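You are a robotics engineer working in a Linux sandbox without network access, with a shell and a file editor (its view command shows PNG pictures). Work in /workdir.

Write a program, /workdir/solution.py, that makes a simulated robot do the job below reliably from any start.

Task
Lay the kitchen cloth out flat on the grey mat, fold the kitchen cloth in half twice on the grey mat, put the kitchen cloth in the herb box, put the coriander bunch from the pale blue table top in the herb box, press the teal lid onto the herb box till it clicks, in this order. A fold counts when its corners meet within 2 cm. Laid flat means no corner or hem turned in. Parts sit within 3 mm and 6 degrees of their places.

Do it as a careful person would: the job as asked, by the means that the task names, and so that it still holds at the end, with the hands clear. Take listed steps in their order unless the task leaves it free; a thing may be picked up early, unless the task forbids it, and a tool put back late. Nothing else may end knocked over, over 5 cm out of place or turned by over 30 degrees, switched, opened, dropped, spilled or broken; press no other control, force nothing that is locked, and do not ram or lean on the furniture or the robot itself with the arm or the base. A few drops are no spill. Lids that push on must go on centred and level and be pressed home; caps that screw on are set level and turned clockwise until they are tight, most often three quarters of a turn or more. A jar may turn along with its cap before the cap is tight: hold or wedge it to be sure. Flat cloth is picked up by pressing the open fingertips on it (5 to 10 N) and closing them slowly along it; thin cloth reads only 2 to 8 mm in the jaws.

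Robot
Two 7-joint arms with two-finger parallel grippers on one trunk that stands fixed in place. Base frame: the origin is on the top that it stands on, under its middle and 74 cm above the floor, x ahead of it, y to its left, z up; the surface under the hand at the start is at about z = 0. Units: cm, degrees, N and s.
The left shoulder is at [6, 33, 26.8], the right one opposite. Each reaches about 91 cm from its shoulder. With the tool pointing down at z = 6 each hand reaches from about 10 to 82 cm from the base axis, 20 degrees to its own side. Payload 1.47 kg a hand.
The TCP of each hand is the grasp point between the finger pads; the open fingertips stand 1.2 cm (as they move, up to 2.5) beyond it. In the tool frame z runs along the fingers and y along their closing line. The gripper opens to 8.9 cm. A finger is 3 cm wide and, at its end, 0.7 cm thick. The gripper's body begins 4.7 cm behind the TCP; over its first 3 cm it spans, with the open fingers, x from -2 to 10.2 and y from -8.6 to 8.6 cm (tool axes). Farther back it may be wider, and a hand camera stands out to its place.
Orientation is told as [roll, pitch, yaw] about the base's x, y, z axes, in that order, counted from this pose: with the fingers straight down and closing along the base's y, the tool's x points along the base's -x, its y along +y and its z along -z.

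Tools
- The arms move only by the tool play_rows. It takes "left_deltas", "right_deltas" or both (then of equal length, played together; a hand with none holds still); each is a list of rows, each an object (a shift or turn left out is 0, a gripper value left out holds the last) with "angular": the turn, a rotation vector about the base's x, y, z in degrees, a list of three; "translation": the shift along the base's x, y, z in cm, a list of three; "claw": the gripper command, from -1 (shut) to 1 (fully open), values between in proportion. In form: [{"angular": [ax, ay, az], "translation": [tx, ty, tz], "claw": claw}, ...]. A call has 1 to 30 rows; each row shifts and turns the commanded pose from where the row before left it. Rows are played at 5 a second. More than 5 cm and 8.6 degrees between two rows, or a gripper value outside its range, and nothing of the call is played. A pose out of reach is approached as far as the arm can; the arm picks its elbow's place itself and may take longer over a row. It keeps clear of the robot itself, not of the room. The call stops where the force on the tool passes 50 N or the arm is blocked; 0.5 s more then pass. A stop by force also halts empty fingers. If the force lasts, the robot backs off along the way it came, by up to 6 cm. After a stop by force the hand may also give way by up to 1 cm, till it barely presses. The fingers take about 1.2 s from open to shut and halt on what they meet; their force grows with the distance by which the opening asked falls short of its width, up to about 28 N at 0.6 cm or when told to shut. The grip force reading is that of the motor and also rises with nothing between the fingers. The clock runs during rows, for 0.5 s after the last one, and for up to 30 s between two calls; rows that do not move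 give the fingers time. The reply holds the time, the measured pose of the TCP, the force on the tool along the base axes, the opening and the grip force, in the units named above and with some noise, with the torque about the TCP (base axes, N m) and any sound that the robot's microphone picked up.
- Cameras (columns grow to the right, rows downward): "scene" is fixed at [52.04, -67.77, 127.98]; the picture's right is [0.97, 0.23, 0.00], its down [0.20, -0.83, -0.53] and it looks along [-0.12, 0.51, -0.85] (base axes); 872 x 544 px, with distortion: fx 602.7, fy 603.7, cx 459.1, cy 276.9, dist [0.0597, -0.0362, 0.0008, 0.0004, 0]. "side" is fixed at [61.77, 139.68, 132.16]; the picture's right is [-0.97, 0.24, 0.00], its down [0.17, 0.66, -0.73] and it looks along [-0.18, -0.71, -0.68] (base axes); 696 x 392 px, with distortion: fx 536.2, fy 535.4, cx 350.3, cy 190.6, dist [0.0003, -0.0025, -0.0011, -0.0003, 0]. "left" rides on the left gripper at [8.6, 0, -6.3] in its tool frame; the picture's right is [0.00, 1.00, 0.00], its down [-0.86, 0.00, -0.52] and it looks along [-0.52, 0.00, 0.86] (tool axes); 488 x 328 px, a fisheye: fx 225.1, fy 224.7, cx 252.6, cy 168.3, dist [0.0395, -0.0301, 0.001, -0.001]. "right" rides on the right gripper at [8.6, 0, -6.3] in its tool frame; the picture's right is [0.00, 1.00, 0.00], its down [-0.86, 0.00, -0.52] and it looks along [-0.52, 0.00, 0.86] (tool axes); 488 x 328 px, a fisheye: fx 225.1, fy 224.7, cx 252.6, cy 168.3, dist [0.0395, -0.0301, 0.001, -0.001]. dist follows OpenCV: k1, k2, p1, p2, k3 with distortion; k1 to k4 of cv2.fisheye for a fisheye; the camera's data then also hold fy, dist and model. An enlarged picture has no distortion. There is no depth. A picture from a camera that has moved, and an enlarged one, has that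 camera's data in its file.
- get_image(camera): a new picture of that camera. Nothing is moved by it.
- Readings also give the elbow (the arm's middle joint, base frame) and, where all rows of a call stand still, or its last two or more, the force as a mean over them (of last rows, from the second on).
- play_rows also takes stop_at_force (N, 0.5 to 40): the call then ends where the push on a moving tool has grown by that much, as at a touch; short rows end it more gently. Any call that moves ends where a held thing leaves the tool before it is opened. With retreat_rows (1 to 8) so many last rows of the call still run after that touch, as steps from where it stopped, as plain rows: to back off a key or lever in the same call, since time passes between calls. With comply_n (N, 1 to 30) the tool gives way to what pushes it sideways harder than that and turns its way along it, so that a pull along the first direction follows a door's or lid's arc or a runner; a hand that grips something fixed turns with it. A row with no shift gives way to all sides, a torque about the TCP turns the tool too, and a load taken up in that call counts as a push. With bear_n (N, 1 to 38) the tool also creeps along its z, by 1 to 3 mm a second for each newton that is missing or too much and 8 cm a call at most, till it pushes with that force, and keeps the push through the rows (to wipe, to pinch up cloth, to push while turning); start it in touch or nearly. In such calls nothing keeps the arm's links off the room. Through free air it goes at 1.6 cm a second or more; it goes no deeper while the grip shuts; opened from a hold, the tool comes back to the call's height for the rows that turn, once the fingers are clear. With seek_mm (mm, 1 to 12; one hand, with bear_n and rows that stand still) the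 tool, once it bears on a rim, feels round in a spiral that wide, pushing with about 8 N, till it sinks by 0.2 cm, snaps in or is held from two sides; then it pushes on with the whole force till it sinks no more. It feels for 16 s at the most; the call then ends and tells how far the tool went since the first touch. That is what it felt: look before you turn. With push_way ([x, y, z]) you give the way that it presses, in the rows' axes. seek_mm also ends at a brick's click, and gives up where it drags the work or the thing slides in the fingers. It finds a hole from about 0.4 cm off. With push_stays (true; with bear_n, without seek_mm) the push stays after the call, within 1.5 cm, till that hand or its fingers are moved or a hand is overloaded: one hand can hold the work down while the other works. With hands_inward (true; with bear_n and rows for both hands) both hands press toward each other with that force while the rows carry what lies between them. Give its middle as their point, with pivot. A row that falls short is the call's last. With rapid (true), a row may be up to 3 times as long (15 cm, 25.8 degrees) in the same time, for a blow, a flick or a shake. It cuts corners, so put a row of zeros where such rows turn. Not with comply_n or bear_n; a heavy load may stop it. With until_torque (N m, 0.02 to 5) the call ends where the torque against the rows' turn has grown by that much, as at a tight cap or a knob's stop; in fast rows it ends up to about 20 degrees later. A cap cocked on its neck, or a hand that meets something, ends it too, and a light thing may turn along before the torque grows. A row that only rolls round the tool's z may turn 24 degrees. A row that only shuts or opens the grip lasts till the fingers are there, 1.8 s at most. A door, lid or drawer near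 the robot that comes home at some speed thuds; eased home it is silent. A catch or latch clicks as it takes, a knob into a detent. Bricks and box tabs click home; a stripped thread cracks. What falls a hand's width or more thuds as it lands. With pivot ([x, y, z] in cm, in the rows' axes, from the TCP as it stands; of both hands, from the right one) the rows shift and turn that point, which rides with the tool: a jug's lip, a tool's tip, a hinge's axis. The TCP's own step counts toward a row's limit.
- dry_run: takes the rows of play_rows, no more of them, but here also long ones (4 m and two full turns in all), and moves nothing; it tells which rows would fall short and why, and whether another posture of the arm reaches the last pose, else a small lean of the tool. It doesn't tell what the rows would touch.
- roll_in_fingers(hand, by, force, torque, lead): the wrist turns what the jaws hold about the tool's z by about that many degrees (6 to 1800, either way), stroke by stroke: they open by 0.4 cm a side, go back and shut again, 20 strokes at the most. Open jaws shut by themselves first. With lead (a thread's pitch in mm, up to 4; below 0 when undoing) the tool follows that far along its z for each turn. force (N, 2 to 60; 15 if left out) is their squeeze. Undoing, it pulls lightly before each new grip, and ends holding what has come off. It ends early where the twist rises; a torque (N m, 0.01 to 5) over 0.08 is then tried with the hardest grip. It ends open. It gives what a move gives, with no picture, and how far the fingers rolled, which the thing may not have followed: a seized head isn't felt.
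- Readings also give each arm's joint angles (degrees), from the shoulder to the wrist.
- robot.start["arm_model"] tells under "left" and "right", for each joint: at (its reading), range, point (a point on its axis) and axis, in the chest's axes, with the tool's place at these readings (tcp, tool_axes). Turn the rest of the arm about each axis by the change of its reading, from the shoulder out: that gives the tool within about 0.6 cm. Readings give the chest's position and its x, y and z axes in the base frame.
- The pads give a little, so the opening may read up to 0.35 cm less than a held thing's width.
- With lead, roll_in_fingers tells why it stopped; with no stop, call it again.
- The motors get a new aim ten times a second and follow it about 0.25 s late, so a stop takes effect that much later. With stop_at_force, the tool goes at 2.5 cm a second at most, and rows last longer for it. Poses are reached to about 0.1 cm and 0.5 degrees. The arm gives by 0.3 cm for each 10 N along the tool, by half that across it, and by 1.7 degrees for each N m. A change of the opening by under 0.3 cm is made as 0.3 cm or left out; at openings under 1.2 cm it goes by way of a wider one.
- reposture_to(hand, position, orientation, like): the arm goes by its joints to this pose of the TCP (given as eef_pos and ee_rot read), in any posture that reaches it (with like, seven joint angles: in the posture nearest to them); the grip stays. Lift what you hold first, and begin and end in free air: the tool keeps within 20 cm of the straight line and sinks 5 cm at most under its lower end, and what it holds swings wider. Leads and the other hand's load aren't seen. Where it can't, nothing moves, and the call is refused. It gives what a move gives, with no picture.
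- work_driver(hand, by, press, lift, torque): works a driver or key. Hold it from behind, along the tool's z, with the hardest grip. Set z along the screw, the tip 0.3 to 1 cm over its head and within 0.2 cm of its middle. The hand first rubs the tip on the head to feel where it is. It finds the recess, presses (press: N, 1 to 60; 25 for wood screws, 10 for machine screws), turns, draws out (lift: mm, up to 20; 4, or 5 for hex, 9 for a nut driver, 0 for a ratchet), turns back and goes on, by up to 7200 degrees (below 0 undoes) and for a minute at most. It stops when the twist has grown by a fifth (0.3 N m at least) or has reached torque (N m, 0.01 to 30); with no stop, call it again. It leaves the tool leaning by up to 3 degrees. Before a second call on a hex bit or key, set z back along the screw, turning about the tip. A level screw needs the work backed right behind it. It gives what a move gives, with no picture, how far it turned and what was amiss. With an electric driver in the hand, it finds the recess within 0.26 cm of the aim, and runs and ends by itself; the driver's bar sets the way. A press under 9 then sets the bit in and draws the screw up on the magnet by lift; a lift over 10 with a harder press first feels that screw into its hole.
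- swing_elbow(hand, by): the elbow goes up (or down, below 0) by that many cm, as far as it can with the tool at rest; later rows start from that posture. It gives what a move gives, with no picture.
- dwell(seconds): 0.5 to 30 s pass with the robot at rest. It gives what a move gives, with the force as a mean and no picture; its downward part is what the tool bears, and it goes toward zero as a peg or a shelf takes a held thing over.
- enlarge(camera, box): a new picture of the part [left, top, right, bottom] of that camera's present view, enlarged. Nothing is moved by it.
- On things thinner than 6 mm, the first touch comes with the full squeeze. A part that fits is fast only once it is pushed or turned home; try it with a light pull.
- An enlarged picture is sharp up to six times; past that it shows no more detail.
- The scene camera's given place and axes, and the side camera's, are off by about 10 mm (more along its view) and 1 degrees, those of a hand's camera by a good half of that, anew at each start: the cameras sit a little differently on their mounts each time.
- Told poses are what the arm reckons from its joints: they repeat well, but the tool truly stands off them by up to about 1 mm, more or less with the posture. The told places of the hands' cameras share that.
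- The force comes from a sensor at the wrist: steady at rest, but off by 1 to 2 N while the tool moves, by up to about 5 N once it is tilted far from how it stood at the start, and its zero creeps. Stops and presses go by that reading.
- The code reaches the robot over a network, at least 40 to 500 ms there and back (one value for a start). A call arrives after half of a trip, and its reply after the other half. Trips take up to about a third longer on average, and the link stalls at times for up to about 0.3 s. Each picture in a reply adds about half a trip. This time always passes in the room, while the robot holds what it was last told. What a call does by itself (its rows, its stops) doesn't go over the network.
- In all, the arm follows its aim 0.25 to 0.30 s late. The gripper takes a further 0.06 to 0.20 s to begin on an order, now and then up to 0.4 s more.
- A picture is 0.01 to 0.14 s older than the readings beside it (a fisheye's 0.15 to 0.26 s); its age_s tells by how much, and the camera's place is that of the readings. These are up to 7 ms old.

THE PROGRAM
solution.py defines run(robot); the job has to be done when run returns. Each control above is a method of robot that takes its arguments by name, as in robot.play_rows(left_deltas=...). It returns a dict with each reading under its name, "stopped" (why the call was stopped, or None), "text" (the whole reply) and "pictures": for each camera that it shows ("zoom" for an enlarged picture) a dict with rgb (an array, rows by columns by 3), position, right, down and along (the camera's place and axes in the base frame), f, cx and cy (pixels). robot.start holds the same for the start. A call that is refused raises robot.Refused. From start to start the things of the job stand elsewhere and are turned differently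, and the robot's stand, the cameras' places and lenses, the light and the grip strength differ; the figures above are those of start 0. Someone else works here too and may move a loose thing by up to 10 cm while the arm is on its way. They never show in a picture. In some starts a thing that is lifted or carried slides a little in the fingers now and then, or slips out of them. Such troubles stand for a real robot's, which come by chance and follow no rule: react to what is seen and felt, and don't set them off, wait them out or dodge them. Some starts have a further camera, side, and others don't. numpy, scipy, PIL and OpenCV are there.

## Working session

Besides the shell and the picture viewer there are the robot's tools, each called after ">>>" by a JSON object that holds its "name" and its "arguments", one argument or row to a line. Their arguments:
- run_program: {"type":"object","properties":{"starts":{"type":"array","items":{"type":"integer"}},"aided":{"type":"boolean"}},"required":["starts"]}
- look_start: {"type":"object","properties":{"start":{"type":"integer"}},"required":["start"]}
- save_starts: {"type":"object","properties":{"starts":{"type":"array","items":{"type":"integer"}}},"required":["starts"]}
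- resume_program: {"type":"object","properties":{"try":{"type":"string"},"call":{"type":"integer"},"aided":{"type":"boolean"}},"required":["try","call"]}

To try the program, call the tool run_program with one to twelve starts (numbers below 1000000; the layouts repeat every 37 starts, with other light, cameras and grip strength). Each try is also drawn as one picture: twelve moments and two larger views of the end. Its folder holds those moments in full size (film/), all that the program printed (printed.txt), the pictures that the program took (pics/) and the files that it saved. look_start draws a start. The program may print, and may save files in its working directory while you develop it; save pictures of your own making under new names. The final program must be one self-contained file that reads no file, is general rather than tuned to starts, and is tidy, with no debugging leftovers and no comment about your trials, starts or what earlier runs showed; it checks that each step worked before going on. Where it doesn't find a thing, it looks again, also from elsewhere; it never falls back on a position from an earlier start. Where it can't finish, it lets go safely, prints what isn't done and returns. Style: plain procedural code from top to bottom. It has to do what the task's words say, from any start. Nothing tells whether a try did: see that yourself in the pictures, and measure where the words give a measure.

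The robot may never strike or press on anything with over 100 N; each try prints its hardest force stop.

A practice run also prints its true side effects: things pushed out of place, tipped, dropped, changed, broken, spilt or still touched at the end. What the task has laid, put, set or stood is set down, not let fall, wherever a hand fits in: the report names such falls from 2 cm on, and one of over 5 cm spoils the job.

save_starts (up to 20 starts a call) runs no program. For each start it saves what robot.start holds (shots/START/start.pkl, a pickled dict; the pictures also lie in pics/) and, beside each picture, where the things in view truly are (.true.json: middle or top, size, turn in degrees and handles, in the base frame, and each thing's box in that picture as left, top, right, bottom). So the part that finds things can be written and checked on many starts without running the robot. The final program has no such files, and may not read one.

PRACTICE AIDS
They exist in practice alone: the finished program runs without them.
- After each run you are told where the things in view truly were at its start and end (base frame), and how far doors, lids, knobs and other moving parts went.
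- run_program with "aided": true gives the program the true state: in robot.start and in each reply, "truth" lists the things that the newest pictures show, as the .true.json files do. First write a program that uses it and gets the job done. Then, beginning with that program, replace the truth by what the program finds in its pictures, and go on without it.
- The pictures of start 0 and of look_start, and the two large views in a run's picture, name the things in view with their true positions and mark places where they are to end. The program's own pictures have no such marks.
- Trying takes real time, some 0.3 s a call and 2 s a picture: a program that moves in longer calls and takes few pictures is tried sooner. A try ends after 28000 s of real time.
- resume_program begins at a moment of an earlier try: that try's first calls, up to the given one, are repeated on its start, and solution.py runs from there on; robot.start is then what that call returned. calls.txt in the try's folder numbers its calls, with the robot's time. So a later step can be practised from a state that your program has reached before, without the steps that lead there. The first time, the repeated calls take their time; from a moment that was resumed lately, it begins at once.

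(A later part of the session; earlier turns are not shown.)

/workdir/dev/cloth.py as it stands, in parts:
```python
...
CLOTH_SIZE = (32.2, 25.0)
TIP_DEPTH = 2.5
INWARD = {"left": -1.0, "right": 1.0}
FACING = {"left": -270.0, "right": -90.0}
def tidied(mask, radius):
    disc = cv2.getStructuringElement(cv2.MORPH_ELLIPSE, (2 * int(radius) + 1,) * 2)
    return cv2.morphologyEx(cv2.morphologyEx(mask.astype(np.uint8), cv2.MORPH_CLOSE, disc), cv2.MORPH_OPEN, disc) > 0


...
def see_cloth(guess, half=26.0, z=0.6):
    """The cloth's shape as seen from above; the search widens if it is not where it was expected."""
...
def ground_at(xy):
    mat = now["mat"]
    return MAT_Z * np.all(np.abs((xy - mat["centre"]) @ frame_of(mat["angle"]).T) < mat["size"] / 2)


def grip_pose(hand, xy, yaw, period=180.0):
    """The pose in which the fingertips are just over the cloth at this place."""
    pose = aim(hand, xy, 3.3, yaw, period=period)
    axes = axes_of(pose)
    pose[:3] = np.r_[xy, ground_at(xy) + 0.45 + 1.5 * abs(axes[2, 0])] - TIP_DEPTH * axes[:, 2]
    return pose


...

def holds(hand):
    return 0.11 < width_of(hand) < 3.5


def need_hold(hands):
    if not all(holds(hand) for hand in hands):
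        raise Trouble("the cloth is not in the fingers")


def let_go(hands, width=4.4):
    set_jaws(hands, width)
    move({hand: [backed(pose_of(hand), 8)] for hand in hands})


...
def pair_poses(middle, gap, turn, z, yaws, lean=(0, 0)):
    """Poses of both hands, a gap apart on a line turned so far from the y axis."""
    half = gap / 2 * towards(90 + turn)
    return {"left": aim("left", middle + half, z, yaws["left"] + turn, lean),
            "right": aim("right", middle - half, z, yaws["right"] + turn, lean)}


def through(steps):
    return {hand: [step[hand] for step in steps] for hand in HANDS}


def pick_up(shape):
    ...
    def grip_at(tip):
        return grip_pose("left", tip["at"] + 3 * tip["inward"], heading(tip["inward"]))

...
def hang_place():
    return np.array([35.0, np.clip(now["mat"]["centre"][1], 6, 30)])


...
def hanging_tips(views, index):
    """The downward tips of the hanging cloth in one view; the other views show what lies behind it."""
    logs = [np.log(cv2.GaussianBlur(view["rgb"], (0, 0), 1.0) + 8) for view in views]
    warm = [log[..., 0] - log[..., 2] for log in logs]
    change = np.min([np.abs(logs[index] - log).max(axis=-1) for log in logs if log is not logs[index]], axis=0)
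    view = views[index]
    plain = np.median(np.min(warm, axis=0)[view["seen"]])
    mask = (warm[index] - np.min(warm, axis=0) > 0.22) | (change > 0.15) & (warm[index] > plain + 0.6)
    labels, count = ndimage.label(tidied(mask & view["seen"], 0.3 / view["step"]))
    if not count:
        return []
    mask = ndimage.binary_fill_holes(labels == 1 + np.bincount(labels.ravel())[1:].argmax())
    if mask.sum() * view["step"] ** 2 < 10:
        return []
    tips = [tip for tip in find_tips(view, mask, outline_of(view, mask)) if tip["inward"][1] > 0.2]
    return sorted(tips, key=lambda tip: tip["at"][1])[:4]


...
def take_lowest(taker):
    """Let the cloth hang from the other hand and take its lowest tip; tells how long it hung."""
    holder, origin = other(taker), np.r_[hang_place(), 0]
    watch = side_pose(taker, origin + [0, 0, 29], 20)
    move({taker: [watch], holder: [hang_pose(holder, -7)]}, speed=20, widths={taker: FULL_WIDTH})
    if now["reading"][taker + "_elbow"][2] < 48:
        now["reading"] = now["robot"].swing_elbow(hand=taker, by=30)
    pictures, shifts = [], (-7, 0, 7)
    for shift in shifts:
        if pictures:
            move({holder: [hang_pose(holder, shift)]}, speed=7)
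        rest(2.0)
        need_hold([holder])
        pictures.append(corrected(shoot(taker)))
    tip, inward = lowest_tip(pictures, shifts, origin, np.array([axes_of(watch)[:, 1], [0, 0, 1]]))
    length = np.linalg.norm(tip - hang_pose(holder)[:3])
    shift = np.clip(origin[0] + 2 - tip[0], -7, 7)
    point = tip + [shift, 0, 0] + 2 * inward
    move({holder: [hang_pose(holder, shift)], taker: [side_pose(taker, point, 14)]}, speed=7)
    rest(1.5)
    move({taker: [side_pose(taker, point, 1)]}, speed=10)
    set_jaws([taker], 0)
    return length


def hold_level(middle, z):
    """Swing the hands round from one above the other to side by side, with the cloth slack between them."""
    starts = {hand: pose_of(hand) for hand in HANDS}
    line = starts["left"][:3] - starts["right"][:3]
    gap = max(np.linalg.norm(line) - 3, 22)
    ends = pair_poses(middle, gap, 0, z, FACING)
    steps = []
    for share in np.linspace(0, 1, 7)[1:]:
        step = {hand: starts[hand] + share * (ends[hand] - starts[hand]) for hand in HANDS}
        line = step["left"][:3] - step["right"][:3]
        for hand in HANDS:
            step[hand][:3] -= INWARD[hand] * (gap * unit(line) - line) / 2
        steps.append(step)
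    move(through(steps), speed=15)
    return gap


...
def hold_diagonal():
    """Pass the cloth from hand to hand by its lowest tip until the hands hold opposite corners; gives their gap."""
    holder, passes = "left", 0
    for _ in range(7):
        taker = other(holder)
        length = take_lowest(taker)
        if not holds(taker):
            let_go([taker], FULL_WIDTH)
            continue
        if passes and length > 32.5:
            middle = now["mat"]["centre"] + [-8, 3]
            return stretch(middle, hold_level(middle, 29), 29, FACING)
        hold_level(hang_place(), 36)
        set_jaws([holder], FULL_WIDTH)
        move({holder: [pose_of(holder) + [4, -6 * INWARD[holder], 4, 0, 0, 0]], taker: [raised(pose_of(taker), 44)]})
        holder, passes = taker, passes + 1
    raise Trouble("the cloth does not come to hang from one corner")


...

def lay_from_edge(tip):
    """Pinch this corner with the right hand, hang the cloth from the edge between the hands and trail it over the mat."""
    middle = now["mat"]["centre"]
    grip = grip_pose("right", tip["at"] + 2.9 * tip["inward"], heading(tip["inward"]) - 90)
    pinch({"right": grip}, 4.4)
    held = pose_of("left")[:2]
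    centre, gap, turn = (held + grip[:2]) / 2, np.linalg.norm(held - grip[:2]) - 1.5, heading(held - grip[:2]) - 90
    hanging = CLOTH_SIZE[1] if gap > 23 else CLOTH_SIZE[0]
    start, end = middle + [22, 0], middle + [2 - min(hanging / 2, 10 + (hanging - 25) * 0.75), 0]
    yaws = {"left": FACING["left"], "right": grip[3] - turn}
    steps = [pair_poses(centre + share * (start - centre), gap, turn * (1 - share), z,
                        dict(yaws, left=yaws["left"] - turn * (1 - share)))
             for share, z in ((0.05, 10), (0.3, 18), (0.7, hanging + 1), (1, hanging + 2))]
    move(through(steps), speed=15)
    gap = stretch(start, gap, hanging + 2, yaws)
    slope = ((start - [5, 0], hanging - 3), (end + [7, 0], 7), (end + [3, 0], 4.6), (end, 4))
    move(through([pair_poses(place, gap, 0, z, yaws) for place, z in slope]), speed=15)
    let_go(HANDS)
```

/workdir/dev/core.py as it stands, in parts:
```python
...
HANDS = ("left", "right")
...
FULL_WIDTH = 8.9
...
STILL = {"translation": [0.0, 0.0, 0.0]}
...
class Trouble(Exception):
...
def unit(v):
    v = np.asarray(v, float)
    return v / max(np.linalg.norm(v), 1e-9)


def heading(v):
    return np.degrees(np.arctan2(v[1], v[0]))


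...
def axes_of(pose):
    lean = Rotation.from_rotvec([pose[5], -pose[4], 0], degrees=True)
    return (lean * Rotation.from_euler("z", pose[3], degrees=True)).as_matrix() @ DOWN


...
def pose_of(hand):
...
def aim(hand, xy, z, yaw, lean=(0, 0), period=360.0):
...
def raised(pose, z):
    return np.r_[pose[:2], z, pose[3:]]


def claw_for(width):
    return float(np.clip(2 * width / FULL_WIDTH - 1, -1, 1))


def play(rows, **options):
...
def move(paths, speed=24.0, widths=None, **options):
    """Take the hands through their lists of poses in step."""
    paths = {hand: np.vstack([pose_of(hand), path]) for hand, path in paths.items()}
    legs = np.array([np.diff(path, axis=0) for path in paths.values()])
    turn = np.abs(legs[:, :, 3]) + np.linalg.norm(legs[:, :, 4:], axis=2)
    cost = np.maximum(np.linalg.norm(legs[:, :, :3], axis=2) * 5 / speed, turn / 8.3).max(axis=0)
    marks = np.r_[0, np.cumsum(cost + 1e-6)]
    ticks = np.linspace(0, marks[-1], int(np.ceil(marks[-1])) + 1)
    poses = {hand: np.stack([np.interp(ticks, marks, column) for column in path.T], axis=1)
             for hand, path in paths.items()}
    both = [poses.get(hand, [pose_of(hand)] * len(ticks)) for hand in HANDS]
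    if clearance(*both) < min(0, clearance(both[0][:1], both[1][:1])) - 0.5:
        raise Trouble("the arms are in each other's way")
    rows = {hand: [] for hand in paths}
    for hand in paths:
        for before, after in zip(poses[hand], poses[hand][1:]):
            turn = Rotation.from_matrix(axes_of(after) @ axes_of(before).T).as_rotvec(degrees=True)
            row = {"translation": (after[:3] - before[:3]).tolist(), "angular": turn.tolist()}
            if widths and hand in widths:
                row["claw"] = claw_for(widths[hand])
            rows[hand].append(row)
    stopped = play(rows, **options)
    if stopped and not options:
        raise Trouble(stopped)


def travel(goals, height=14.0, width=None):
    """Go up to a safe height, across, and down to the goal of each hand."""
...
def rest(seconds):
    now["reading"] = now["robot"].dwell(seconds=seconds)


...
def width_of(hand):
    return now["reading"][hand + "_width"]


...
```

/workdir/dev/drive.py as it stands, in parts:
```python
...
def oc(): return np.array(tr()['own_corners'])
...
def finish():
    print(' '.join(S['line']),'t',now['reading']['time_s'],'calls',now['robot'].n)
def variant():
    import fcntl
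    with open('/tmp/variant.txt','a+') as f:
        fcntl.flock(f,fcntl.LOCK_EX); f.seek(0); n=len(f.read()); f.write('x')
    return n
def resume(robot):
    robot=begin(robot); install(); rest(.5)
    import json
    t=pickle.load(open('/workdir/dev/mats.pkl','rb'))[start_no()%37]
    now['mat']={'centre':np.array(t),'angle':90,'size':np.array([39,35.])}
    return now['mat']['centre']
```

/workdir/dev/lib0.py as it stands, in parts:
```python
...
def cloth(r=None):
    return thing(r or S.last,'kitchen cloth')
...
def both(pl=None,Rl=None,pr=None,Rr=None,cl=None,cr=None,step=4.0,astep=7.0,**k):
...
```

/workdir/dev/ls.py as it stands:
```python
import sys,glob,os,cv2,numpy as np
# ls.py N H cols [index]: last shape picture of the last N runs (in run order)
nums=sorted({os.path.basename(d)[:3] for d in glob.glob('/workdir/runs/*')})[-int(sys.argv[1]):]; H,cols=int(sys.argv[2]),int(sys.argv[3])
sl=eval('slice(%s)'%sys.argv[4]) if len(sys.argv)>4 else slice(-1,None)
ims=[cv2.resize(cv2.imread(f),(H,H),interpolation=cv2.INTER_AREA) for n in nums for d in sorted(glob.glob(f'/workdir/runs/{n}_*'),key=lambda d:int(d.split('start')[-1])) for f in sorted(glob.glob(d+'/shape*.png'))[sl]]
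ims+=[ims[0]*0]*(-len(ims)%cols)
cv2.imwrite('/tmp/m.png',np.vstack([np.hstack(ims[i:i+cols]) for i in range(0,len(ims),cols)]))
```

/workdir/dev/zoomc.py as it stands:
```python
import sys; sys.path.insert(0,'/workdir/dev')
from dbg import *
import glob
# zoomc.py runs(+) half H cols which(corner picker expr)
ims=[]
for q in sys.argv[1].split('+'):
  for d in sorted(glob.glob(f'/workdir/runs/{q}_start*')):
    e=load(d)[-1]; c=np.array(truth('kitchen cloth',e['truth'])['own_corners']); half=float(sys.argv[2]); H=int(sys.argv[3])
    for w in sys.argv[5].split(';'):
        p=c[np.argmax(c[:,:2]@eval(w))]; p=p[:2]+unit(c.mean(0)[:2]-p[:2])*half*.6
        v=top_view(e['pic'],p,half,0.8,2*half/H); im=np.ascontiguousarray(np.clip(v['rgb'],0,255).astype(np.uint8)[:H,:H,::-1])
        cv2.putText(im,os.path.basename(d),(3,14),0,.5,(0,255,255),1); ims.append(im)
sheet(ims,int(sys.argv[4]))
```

View /tmp/m.png

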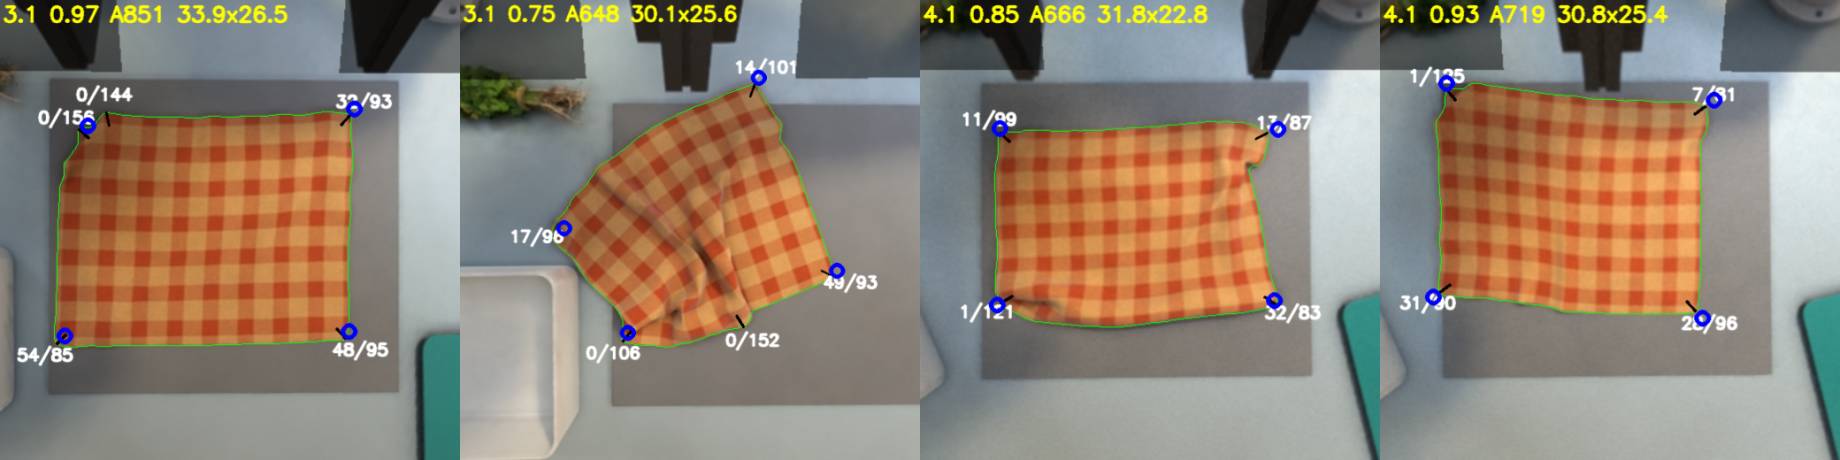

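```bash
cd /workdir; grep -a -v "^     cloth" runs/061_start3/log.txt | head -24 | cut -c1-220; echo; grep -a -v "^     cloth" runs/062_start3/log.txt | head -22 | cut -c1-200
```

```text
1 dwell w1 t192.5 seconds=0.5
2 play_rows w4 t196.0 
     l n9 [36.1, 43.9, 33.0] [0, 0, 180] F[0.0, -0.4, -0.4] w0.0 q[-19, -31, -1, 129, 0, 82, -20] e54.6
     r n9 [25.3, -1.8, 6.0] [0, 0, 173] F[0.0, -0.2, 0.3] w0.0 q[9, -1, 50, 150, 2, 31, 64] e56.2
3 play_rows w6 t197.4 
     r n2 [25.2, -1.8, 3.2] [0, 0, 173] F[0.3, 0.0, 0.2] w0.0 q[10, 7, 47, 150, -11, 26, 73] e55.48
4 play_rows w8 t198.7 bear_n=12
     r n2 [25.4, -1.6, 2.9] [0, 0, 173] F[-0.9, -2.3, 13.0] w0.0 q[10, 8, 46, 150, -14, 25, 76] e55.3
5 play_rows w14 t202.0 bear_n=12
     r n9 [25.0, -4.9, 1.9] [0, 0, 173] F[-0.4, 0.7, 11.2] w7.19 q[8, 4, 46, 156, -10, 20, 70] e55.79
6 play_rows w17 t203.4 
     r n2 [24.9, -5.2, 7.5] [0, 0, 173] F[0.0, 0.0, 0.1] w6.84 q[10, -13, 48, 155, 16, 35, 51] e56.19
     STOP stopped in row 2 (right hand): the held thing left the tool; the commanded pose is now the measured one
     stopped in row 2 (right hand): the held thing left the tool; the commanded pose is now the measured one
NOTE stopped in row 2 (right hand):
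7 dwell w18 t204.8 seconds=0.5
NOTE 0.92
8 play_rows w21 t208.2 
     l n12 [35.9, 43.9, 33.0] [0, 0, -180] F[-0.1, -0.7, -0.2] w0.0 q[-19, -31, -1, 129, 0, 82, -20] e54.5
     r n12 [29.5, -7.8, 6.0] [0, 0, -94] F[0.3, -0.2, 0.3] w0.0 q[18, -5, 30, 154, 5, 30, -42] e56.39
9 play_rows w23 t209.6 
     r n2 [29.5, -7.8, 3.2] [0, 0, -94] F[0.2, -0.2, 0.5] w0.0 q[17, 1, 30, 155, -2, 24, -37] e56.0
10 play_rows w26 t210.9 bear_n=12
     r n2 [29.6, -7.7, 2.9] [0, 0, -94] F[-4.4, -2.6, 16.9] w0.0 q[17, 2, 30, 154, -4, 24, -36] e55.89

1 dwell w2 t192.5 seconds=0.5
2 play_rows w5 t195.7 
     l n10 [28.1, 20.9, 6.0] [0, 0, 173] F[-0.2, -0.3, -0.1] w0.0 q[-5, -29, 43, 170, 34, 37, -1] e54.2
     r n10 [26.2, 6.0, 5.9] [0, 0, 173] F[0.1, 0.0, 0.1] w0.0 q[17, 16, 45, 134, -18, 36, 83] e54.0
3 play_rows w7 t197.0 
     l n2 [28.2, 20.9, 3.2] [0, 0, 173] F[-0.3, -0.5, -0.2] w0.0 q[-8, -20, 46, 171, 33, 27, -1] e55.61
     r n2 [26.4, 6.1, 3.3] [0, 0, 173] F[0.0, 0.0, 0.3] w0.0 q[21, 20, 40, 134, -25, 33, 88] e53.0
4 play_rows w10 t198.5 bear_n=18 push_stays=True
     l n2 [28.4, 20.8, 2.9] [0, 0, 173] F[-0.5, 0.5, 2.4] w0.0 q[-9, -18, 47, 171, 32, 25, 0] e55.78
     STOP stopped in row 2 (left hand): the force on the tool passed its limit at 50 N (the readings are from after the stop); the commanded pose is now the mea
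     stops so far: 1, the hardest at 50 N | stopped in row 2 (left hand): the force on the tool passed its limit at 50 N (the readings are from after the stop); the commanded pose is now the measured 
5 play_rows w13 t199.8 bear_n=7
     r n2 [26.4, 6.1, 2.9] [0, 0, 173] F[-0.3, -1.2, 4.4] w0.0 q[21, 21, 40, 134, -26, 32, 88] e52.79
     stops so far: 1, the hardest at 50 N
6 play_rows w25 t203.3 bear_n=7
     r n13 [24.5, -8.7, 2.9] [0, 0, 173] F[0.6, 2.3, 6.6] w0.0 q[10, -6, 46, 163, 12, 22, 51] e56.3
     stops so far: 1, the hardest at 50 N
7 play_rows w29 t204.7 
     l n2 [28.4, 20.8, 8.0] [0, 0, 173] F[-0.1, -0.7, -0.5] w0.0 q[-4, -34, 40, 169, 32, 43, -1] e53.41
     r n2 [24.3, -9.1, 7.6] [0, 0, 173] F[0.0, -0.1, -0.1] w0.0 q[16, -20, 41, 161, 22, 36, 44] e55.7
     stops so far: 1, the hardest at 50 N
8 dwell w31 t206.1 seconds=0.5
```

```bash
cd /workdir; python dev/zoomc.py 054+059+061+063+064+057 5 300 6 "[-1,-1]"; grep -a -B3 -A1 "passed its limit" runs/061_start3/log.txt runs/063_start4/log.txt | grep -a -v cloth | cut -c1-150 | head -12
```

```text
runs/061_start3/log.txt-16 play_rows w45 t223.8 bear_n=12
runs/061_start3/log.txt-     l n2 [26.3, 16.3, 2.9] [0, 0, 176] F[0.0, 0.1, 1.7] w0.0 q[4, -16, 44, 170, 27, 24, 17] e56.1
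runs/061_start3/log.txt:     STOP stopped in row 2 (left hand): the force on the tool passed its limit at 50 N (the readings are from after the stop);
runs/061_start3/log.txt:     stops so far: 1, the hardest at 50 N | stopped in row 2 (left hand): the force on the tool passed its limit at 50 N (the 
--
runs/061_start3/log.txt-22 play_rows w63 t235.6 bear_n=12
runs/061_start3/log.txt-     l n2 [31.1, 20.9, 2.9] [0, 0, 86] F[-0.3, -0.5, 1.5] w0.0 q[15, -10, 13, 168, 6, 22, -72] e56.51
runs/061_start3/log.txt:     STOP stopped in row 2 (left hand): the force on the tool passed its limit at 50 N (the readings are from after the stop);
runs/061_start3/log.txt:     stops so far: 2, the hardest at 50 N | stopped in row 2 (left hand): the force on the tool passed its limit at 50 N (the 
--
runs/063_start4/log.txt-17 play_rows w46 t182.8 bear_n=12
runs/063_start4/log.txt-     l n9 [24.8, 16.6, 3.0] [0, 1, 178] F[-0.3, -0.2, 0.7] w0.52 q[3, -21, 50, 172, 37, 26, 15] e55.39
```

View /tmp/m.png

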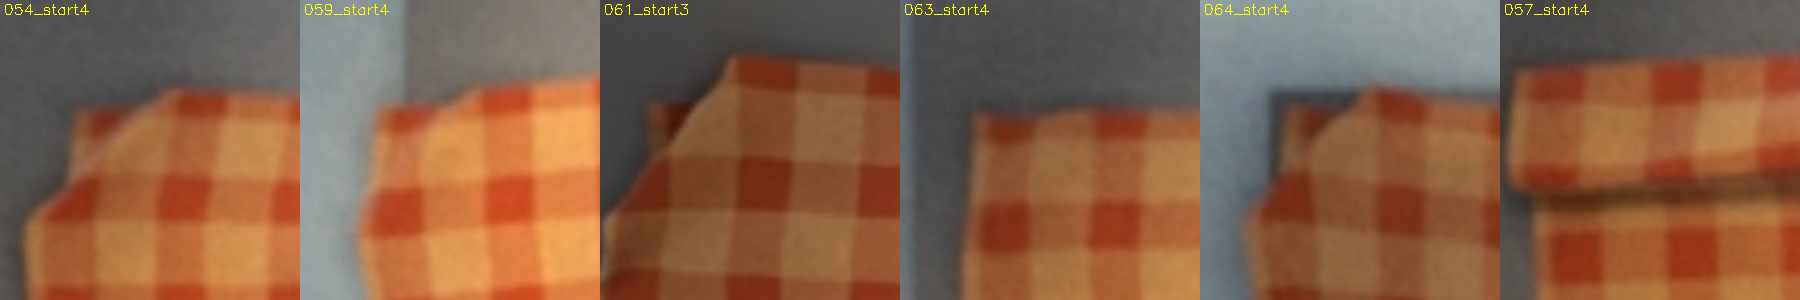

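```bash
cd /workdir/dev; python - <<'EOF'
s=open('core.py').read()
s=s.replace('''    stopped = play(rows, **options)
    if stopped and not options:
        raise Trouble(stopped)
''','''    stopped = play(rows, **options)
    if stopped and not options and not ("left the tool" in stopped and min(map(width_of, paths)) > 3.5):
        raise Trouble(stopped)
''')
open('core.py','w').write(s)
s=open('cloth.py').read()
s=s.replace("TIP_DEPTH = 2.5\n","")
a=s.index('def grip_pose('); b=s.index('def holds(')
s=s[:a]+'''def finger_reach(width):
    """How far the fingertips stand beyond the grasp point."""
    return 2.5 - 1.3 * (width / FULL_WIDTH) ** 1.5


def grip_pose(hand, xy, yaw, width=4.4, period=180.0):
    """The pose in which the fingertips, opened this wide, just meet the cloth at this place."""
    pose = aim(hand, xy, 3.0, yaw, period=period)
    axes = axes_of(pose)
    height = ground_at(xy) + 0.2 + np.abs(axes[2, :2]) @ [1.5, width / 2 + 0.7]
    pose[:3] = np.r_[xy, height] - finger_reach(width) * axes[:, 2]
    return pose


def come_down(poses, width):
    travel({hand: raised(pose, pose[2] + 3.5) for hand, pose in poses.items()}, height=10, width=width)
    move({hand: [pose] for hand, pose in poses.items()}, speed=8)


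def pinch(grips, width):
    """Press the open fingertips on the cloth and close them along it."""
    come_down(grips, width)
    play({hand: [STILL] * 2 for hand in grips}, bear_n=10)
    closing = [{"claw": claw_for(step), "translation": [0, 0, 0.001]} for step in np.linspace(width, 0, 6)[1:]]
    play({hand: closing + [STILL] for hand in grips}, bear_n=10)
    need_hold(grips)


def spread(hand, way, width=7.0):
    """With the shut fingertips on the cloth, keep one where it is and draw the other this way, pressing on both."""
    steps = np.linspace(0, width, 10)
    rows = [{"claw": claw_for(after), "translation": [*((after - before) / 2 * way), finger_reach(after) - finger_reach(before)]}
            for before, after in zip(steps, steps[1:])]
    play({hand: [STILL] * 2}, bear_n=8)
    play({hand: rows + [STILL]}, bear_n=10)


'''+s[b:]
s=s.replace('return 0.11 < width_of(hand) < 3.5','return 0.015 < width_of(hand) < 3.5')
s=s.replace('''def lay_from_edge(tip):''','''def lay_from_edge(tip, DEPTH=2.9):''').replace('tip["at"] + 2.9 * tip["inward"]','tip["at"] + DEPTH * tip["inward"]')
s=s.replace('''    move(through([pair_poses(place, gap, 0, z, yaws) for place, z in slope]), speed=15)
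    let_go(HANDS)
''','''    steps = [pair_poses(place, gap, 0, z, yaws) for place, z in slope]
    steps.append(dict(steps[-1], right=grip_pose("right", end - [0, gap / 2], yaws["right"], 0, 360)))
    move(through(steps), speed=15)
    closing = axes_of(pose_of("right"))[:2, 1]
    spread("right", -unit(closing) * np.sign(closing.sum()), 5.5)
    let_go(HANDS, 5.5)
''')
s=s.replace('''        rest(2.0)
        need_hold([holder])
''','''        rest(2.0 if pictures else 4.5)
''')
s=s.replace('''    labels, count = ndimage.label(tidied(mask & view["seen"], 0.3 / view["step"]))''','''    labels, count = ndimage.label(tidied(mask & view["seen"], 0.15 / view["step"]))''')
s=s.replace("def hold_level(middle, z):","def hold_level(middle, z, lean):").replace('''    ends = pair_poses(middle, gap, 0, z, FACING)
''','''    ends = {hand: aim(hand, middle - [0, INWARD[hand] * gap / 2], z, FACING[hand], (0, lean * INWARD[hand]))
            for hand in HANDS}
''').replace("max(np.linalg.norm(line) - 3, 22)","max(np.linalg.norm(line) - 3, 17)").replace("hold_level(middle, 29)","hold_level(middle, 29, 0)").replace("hold_level(hang_place(), 36)","hold_level(hang_place(), 36, 40)")
s=s.replace('''grip_pose("left", tip["at"] + 3 * tip["inward"], heading(tip["inward"]))''','''grip_pose("left", tip["at"] + 3 * tip["inward"], heading(tip["inward"]), 5.0)''')
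open('cloth.py','w').write(s)
EOF
cd ..; python dev/tipsdbg.py 060 50; cat > solution.py <<'EOF'
import sys; sys.path.insert(0,'/workdir/dev')
from drive import *
def run(robot):
    m=resume(robot); v=variant()
    c=oc(); b=c[:,0].argmin(); inw=unit(unit((c[(b+1)%4]-c[b])[:2])+unit((c[b-1]-c[b])[:2]))
    cloth.lay_from_edge({'at':c[b,:2],'inward':inw},[2.9,4.2][v%2]); cloth.see_cloth(m); print(oc().tolist()); finish()
EOF
rm -f /tmp/variant.txt
```

```text
0r:0.6 0l:2.4 15r:10.8 15l:1.1 15r:0.6 19r:9.3 3r:0.6 3l:0.3 5r:0.2 5l:2.2 5l:0.9 7r:0.4 7l:13.0 
```

>>> {"name": "resume_program", "arguments": {
  "try": "049_start0",
  "call": 68,
  "aided": true
}}

```text
start 0: the program ran to its end; ended at 159 s after 17 calls; force stops 0; side effects: none; picture: runs/065_start0/film.png
truly, at the start (base frame, cm): kitchen cloth middle [22.4, 43.4, 2.2], its own corners [[18.7, 34.4, 0.1], [26.0, 35.6, 0.1], [20.3, 49.4, 0.1], [11.0, 45.9, 0.1]], 24% lying open; grey mat top [36.4, 8.0, 0.3], turned -90.0 degrees; herb box top [46.2, -27.1, 0.4], turned -82.0 degrees; coriander bunch middle [10.9, -16.0, 1.7], turned -116.0 degrees; herb box middle [46.2, -27.1, 3.5], turned -82.0 degrees; herb box lid middle [55.4, 43.7, 1.8], turned 127.0 degrees; rack post middle [40.4, -45.0, 10.1], turned -90.0 degrees; rack post middle [34.4, -45.0, 10.1], turned -90.0 degrees; rack post middle [28.4, -45.0, 10.1], turned -90.0 degrees
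truly, at the end (base frame, cm): kitchen cloth middle [37.0, 6.6, 0.7], its own corners [[50.4, -9.2, 0.4], [24.7, -8.6, 1.0], [27.6, 23.4, 1.0], [45.3, 21.4, 0.4]], 88% lying open; grey mat top [36.4, 8.0, 0.3], turned -90.0 degrees; herb box top [46.2, -27.1, 0.4], turned -82.0 degrees; coriander bunch middle [10.9, -16.0, 1.7], turned -116.0 degrees; herb box middle [46.2, -27.1, 3.5], turned -82.0 degrees; herb box lid middle [55.4, 43.7, 1.8], turned 127.0 degrees; rack post middle [34.4, -45.0, 10.1], turned -90.0 degrees; rack post middle [40.4, -45.0, 10.1], turned -90.0 degrees; rack post middle [28.4, -45.0, 10.1], turned -90.0 degrees; rack post middle [22.4, -45.0, 10.1], turned -90.0 degrees; post holder middle [31.4, -45.0, 1.8], turned -90.0 degrees; yellow basket middle [33.4, -59.5, 3.1], turned 0.0 degrees
[[50.4, -9.2, 0.4], [24.7, -8.6, 1.0], [27.6, 23.4, 1.0], [45.3, 21.4, 0.4]]
p 0.25 gap26.8 [0.88] t 159.0 calls 15
```

>>> {"name": "resume_program", "arguments": {
  "try": "049_start0",
  "call": 68,
  "aided": true
}}

```text
start 0: the program ran to its end; ended at 159 s after 17 calls; force stops 0; side effects: none; picture: runs/066_start0/film.png
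truly, at the start (base frame, cm): kitchen cloth middle [22.4, 43.4, 2.2], its own corners [[18.7, 34.4, 0.1], [26.0, 35.6, 0.1], [20.3, 49.4, 0.1], [11.0, 45.9, 0.1]], 24% lying open; grey mat top [36.4, 8.0, 0.3], turned -90.0 degrees; herb box top [46.2, -27.1, 0.4], turned -82.0 degrees; coriander bunch middle [10.9, -16.0, 1.7], turned -116.0 degrees; herb box middle [46.2, -27.1, 3.5], turned -82.0 degrees; herb box lid middle [55.4, 43.7, 1.8], turned 127.0 degrees; rack post middle [40.4, -45.0, 10.1], turned -90.0 degrees; rack post middle [34.4, -45.0, 10.1], turned -90.0 degrees; rack post middle [28.4, -45.0, 10.1], turned -90.0 degrees
truly, at the end (base frame, cm): kitchen cloth middle [36.1, 5.5, 0.6], its own corners [[48.8, -11.0, 0.4], [23.6, -8.9, 1.4], [27.0, 22.9, 0.8], [46.6, 21.7, 0.4]], 89% lying open; grey mat top [36.4, 8.0, 0.3], turned -90.0 degrees; herb box top [46.2, -27.1, 0.4], turned -82.0 degrees; coriander bunch middle [10.9, -16.0, 1.7], turned -116.0 degrees; herb box middle [46.2, -27.1, 3.5], turned -82.0 degrees; herb box lid middle [55.4, 43.7, 1.8], turned 127.0 degrees; rack post middle [34.4, -45.0, 10.1], turned -90.0 degrees; rack post middle [40.4, -45.0, 10.1], turned -90.0 degrees; rack post middle [28.4, -45.0, 10.1], turned -90.0 degrees; rack post middle [22.4, -45.0, 10.1], turned -90.0 degrees; post holder middle [31.4, -45.0, 1.8], turned -90.0 degrees; yellow basket middle [33.4, -59.5, 3.1], turned 0.0 degrees
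[[48.8, -11.0, 0.4], [23.6, -8.9, 1.4], [27.0, 22.9, 0.8], [46.6, 21.7, 0.4]]
p 0.25 gap25.7 [0.89] t 158.8 calls 15
```

>>> {"name": "resume_program", "arguments": {
  "try": "050_start2",
  "call": 68,
  "aided": true
}}

```text
start 2: the program ran to its end; ended at 168 s after 18 calls; force stops 0; side effects: none; picture: runs/067_start2/film.png
truly, at the start (base frame, cm): kitchen cloth middle [22.8, 50.1, 2.0], its own corners [[19.9, 41.9, 0.1], [29.1, 44.3, 0.1], [22.7, 57.7, 2.6], [11.8, 46.4, 0.1]], 27% lying open; grey mat top [36.4, 18.0, 0.3], turned -90.0 degrees; herb box top [40.3, -17.1, 0.4], turned -103.0 degrees; coriander bunch middle [16.9, -13.6, 1.7], turned 44.0 degrees; herb box middle [40.3, -17.1, 3.5], turned -103.0 degrees; herb box lid middle [54.2, 47.3, 1.8], turned 146.0 degrees
truly, at the end (base frame, cm): kitchen cloth middle [35.1, 16.2, 0.6], its own corners [[52.0, 3.5, 0.4], [49.2, 29.0, 0.4], [23.5, 29.9, 1.5], [19.4, 5.6, 0.6]], 89% lying open; grey mat top [36.4, 18.0, 0.3], turned -90.0 degrees; herb box top [40.3, -17.1, 0.4], turned -103.0 degrees; coriander bunch middle [16.9, -13.6, 1.7], turned 44.0 degrees; herb box middle [40.3, -17.1, 3.5], turned -103.0 degrees; herb box lid middle [54.2, 47.3, 1.8], turned 146.0 degrees; rack post middle [34.4, -35.0, 10.1], turned -90.0 degrees; rack post middle [40.4, -35.0, 10.1], turned -90.0 degrees; rack post middle [28.4, -35.0, 10.1], turned -90.0 degrees; rack post middle [22.4, -35.0, 10.1], turned -90.0 degrees; post holder middle [31.4, -35.0, 1.8], turned -90.0 degrees; yellow basket middle [33.4, -49.5, 3.1], turned 0.0 degrees
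[[52.0, 3.5, 0.4], [49.2, 29.0, 0.4], [23.5, 29.9, 1.5], [19.4, 5.6, 0.6]]
p 0.24 gap19.2 [0.89] t 167.2 calls 16
```

>>> {"name": "resume_program", "arguments": {
  "try": "050_start2",
  "call": 68,
  "aided": true
}}

```text
start 2: the program ran to its end; ended at 166 s after 21 calls; force stops 0; side effects: none; picture: runs/068_start2/film.png
truly, at the start (base frame, cm): kitchen cloth middle [22.8, 50.1, 2.0], its own corners [[19.9, 41.9, 0.1], [29.1, 44.3, 0.1], [22.7, 57.7, 2.6], [11.8, 46.4, 0.1]], 27% lying open; grey mat top [36.4, 18.0, 0.3], turned -90.0 degrees; herb box top [40.3, -17.1, 0.4], turned -103.0 degrees; coriander bunch middle [16.9, -13.6, 1.7], turned 44.0 degrees; herb box middle [40.3, -17.1, 3.5], turned -103.0 degrees; herb box lid middle [54.2, 47.3, 1.8], turned 146.0 degrees
truly, at the end (base frame, cm): kitchen cloth middle [34.0, 15.5, 0.8], its own corners [[50.2, 2.4, 0.4], [45.1, 27.3, 0.4], [19.4, 28.7, 2.5], [17.7, 5.6, 0.4]], 84% lying open; grey mat top [36.4, 18.0, 0.3], turned -90.0 degrees; herb box top [40.3, -17.1, 0.4], turned -103.0 degrees; coriander bunch middle [16.9, -13.6, 1.7], turned 44.0 degrees; herb box middle [40.3, -17.1, 3.5], turned -103.0 degrees; herb box lid middle [54.2, 47.3, 1.8], turned 146.0 degrees; rack post middle [34.4, -35.0, 10.1], turned -90.0 degrees; rack post middle [40.4, -35.0, 10.1], turned -90.0 degrees; rack post middle [28.4, -35.0, 10.1], turned -90.0 degrees; rack post middle [22.4, -35.0, 10.1], turned -90.0 degrees; post holder middle [31.4, -35.0, 1.8], turned -90.0 degrees; yellow basket middle [33.4, -49.5, 3.1], turned 0.0 degrees
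[[50.2, 2.4, 0.4], [45.1, 27.3, 0.4], [19.4, 28.7, 2.5], [17.7, 5.6, 0.4]]
p 0.24 gap18.8 [0.84] t 165.8 calls 19
```

```bash
cd /workdir; python dev/ls.py 4 460 4
```

```text
(no output)
```

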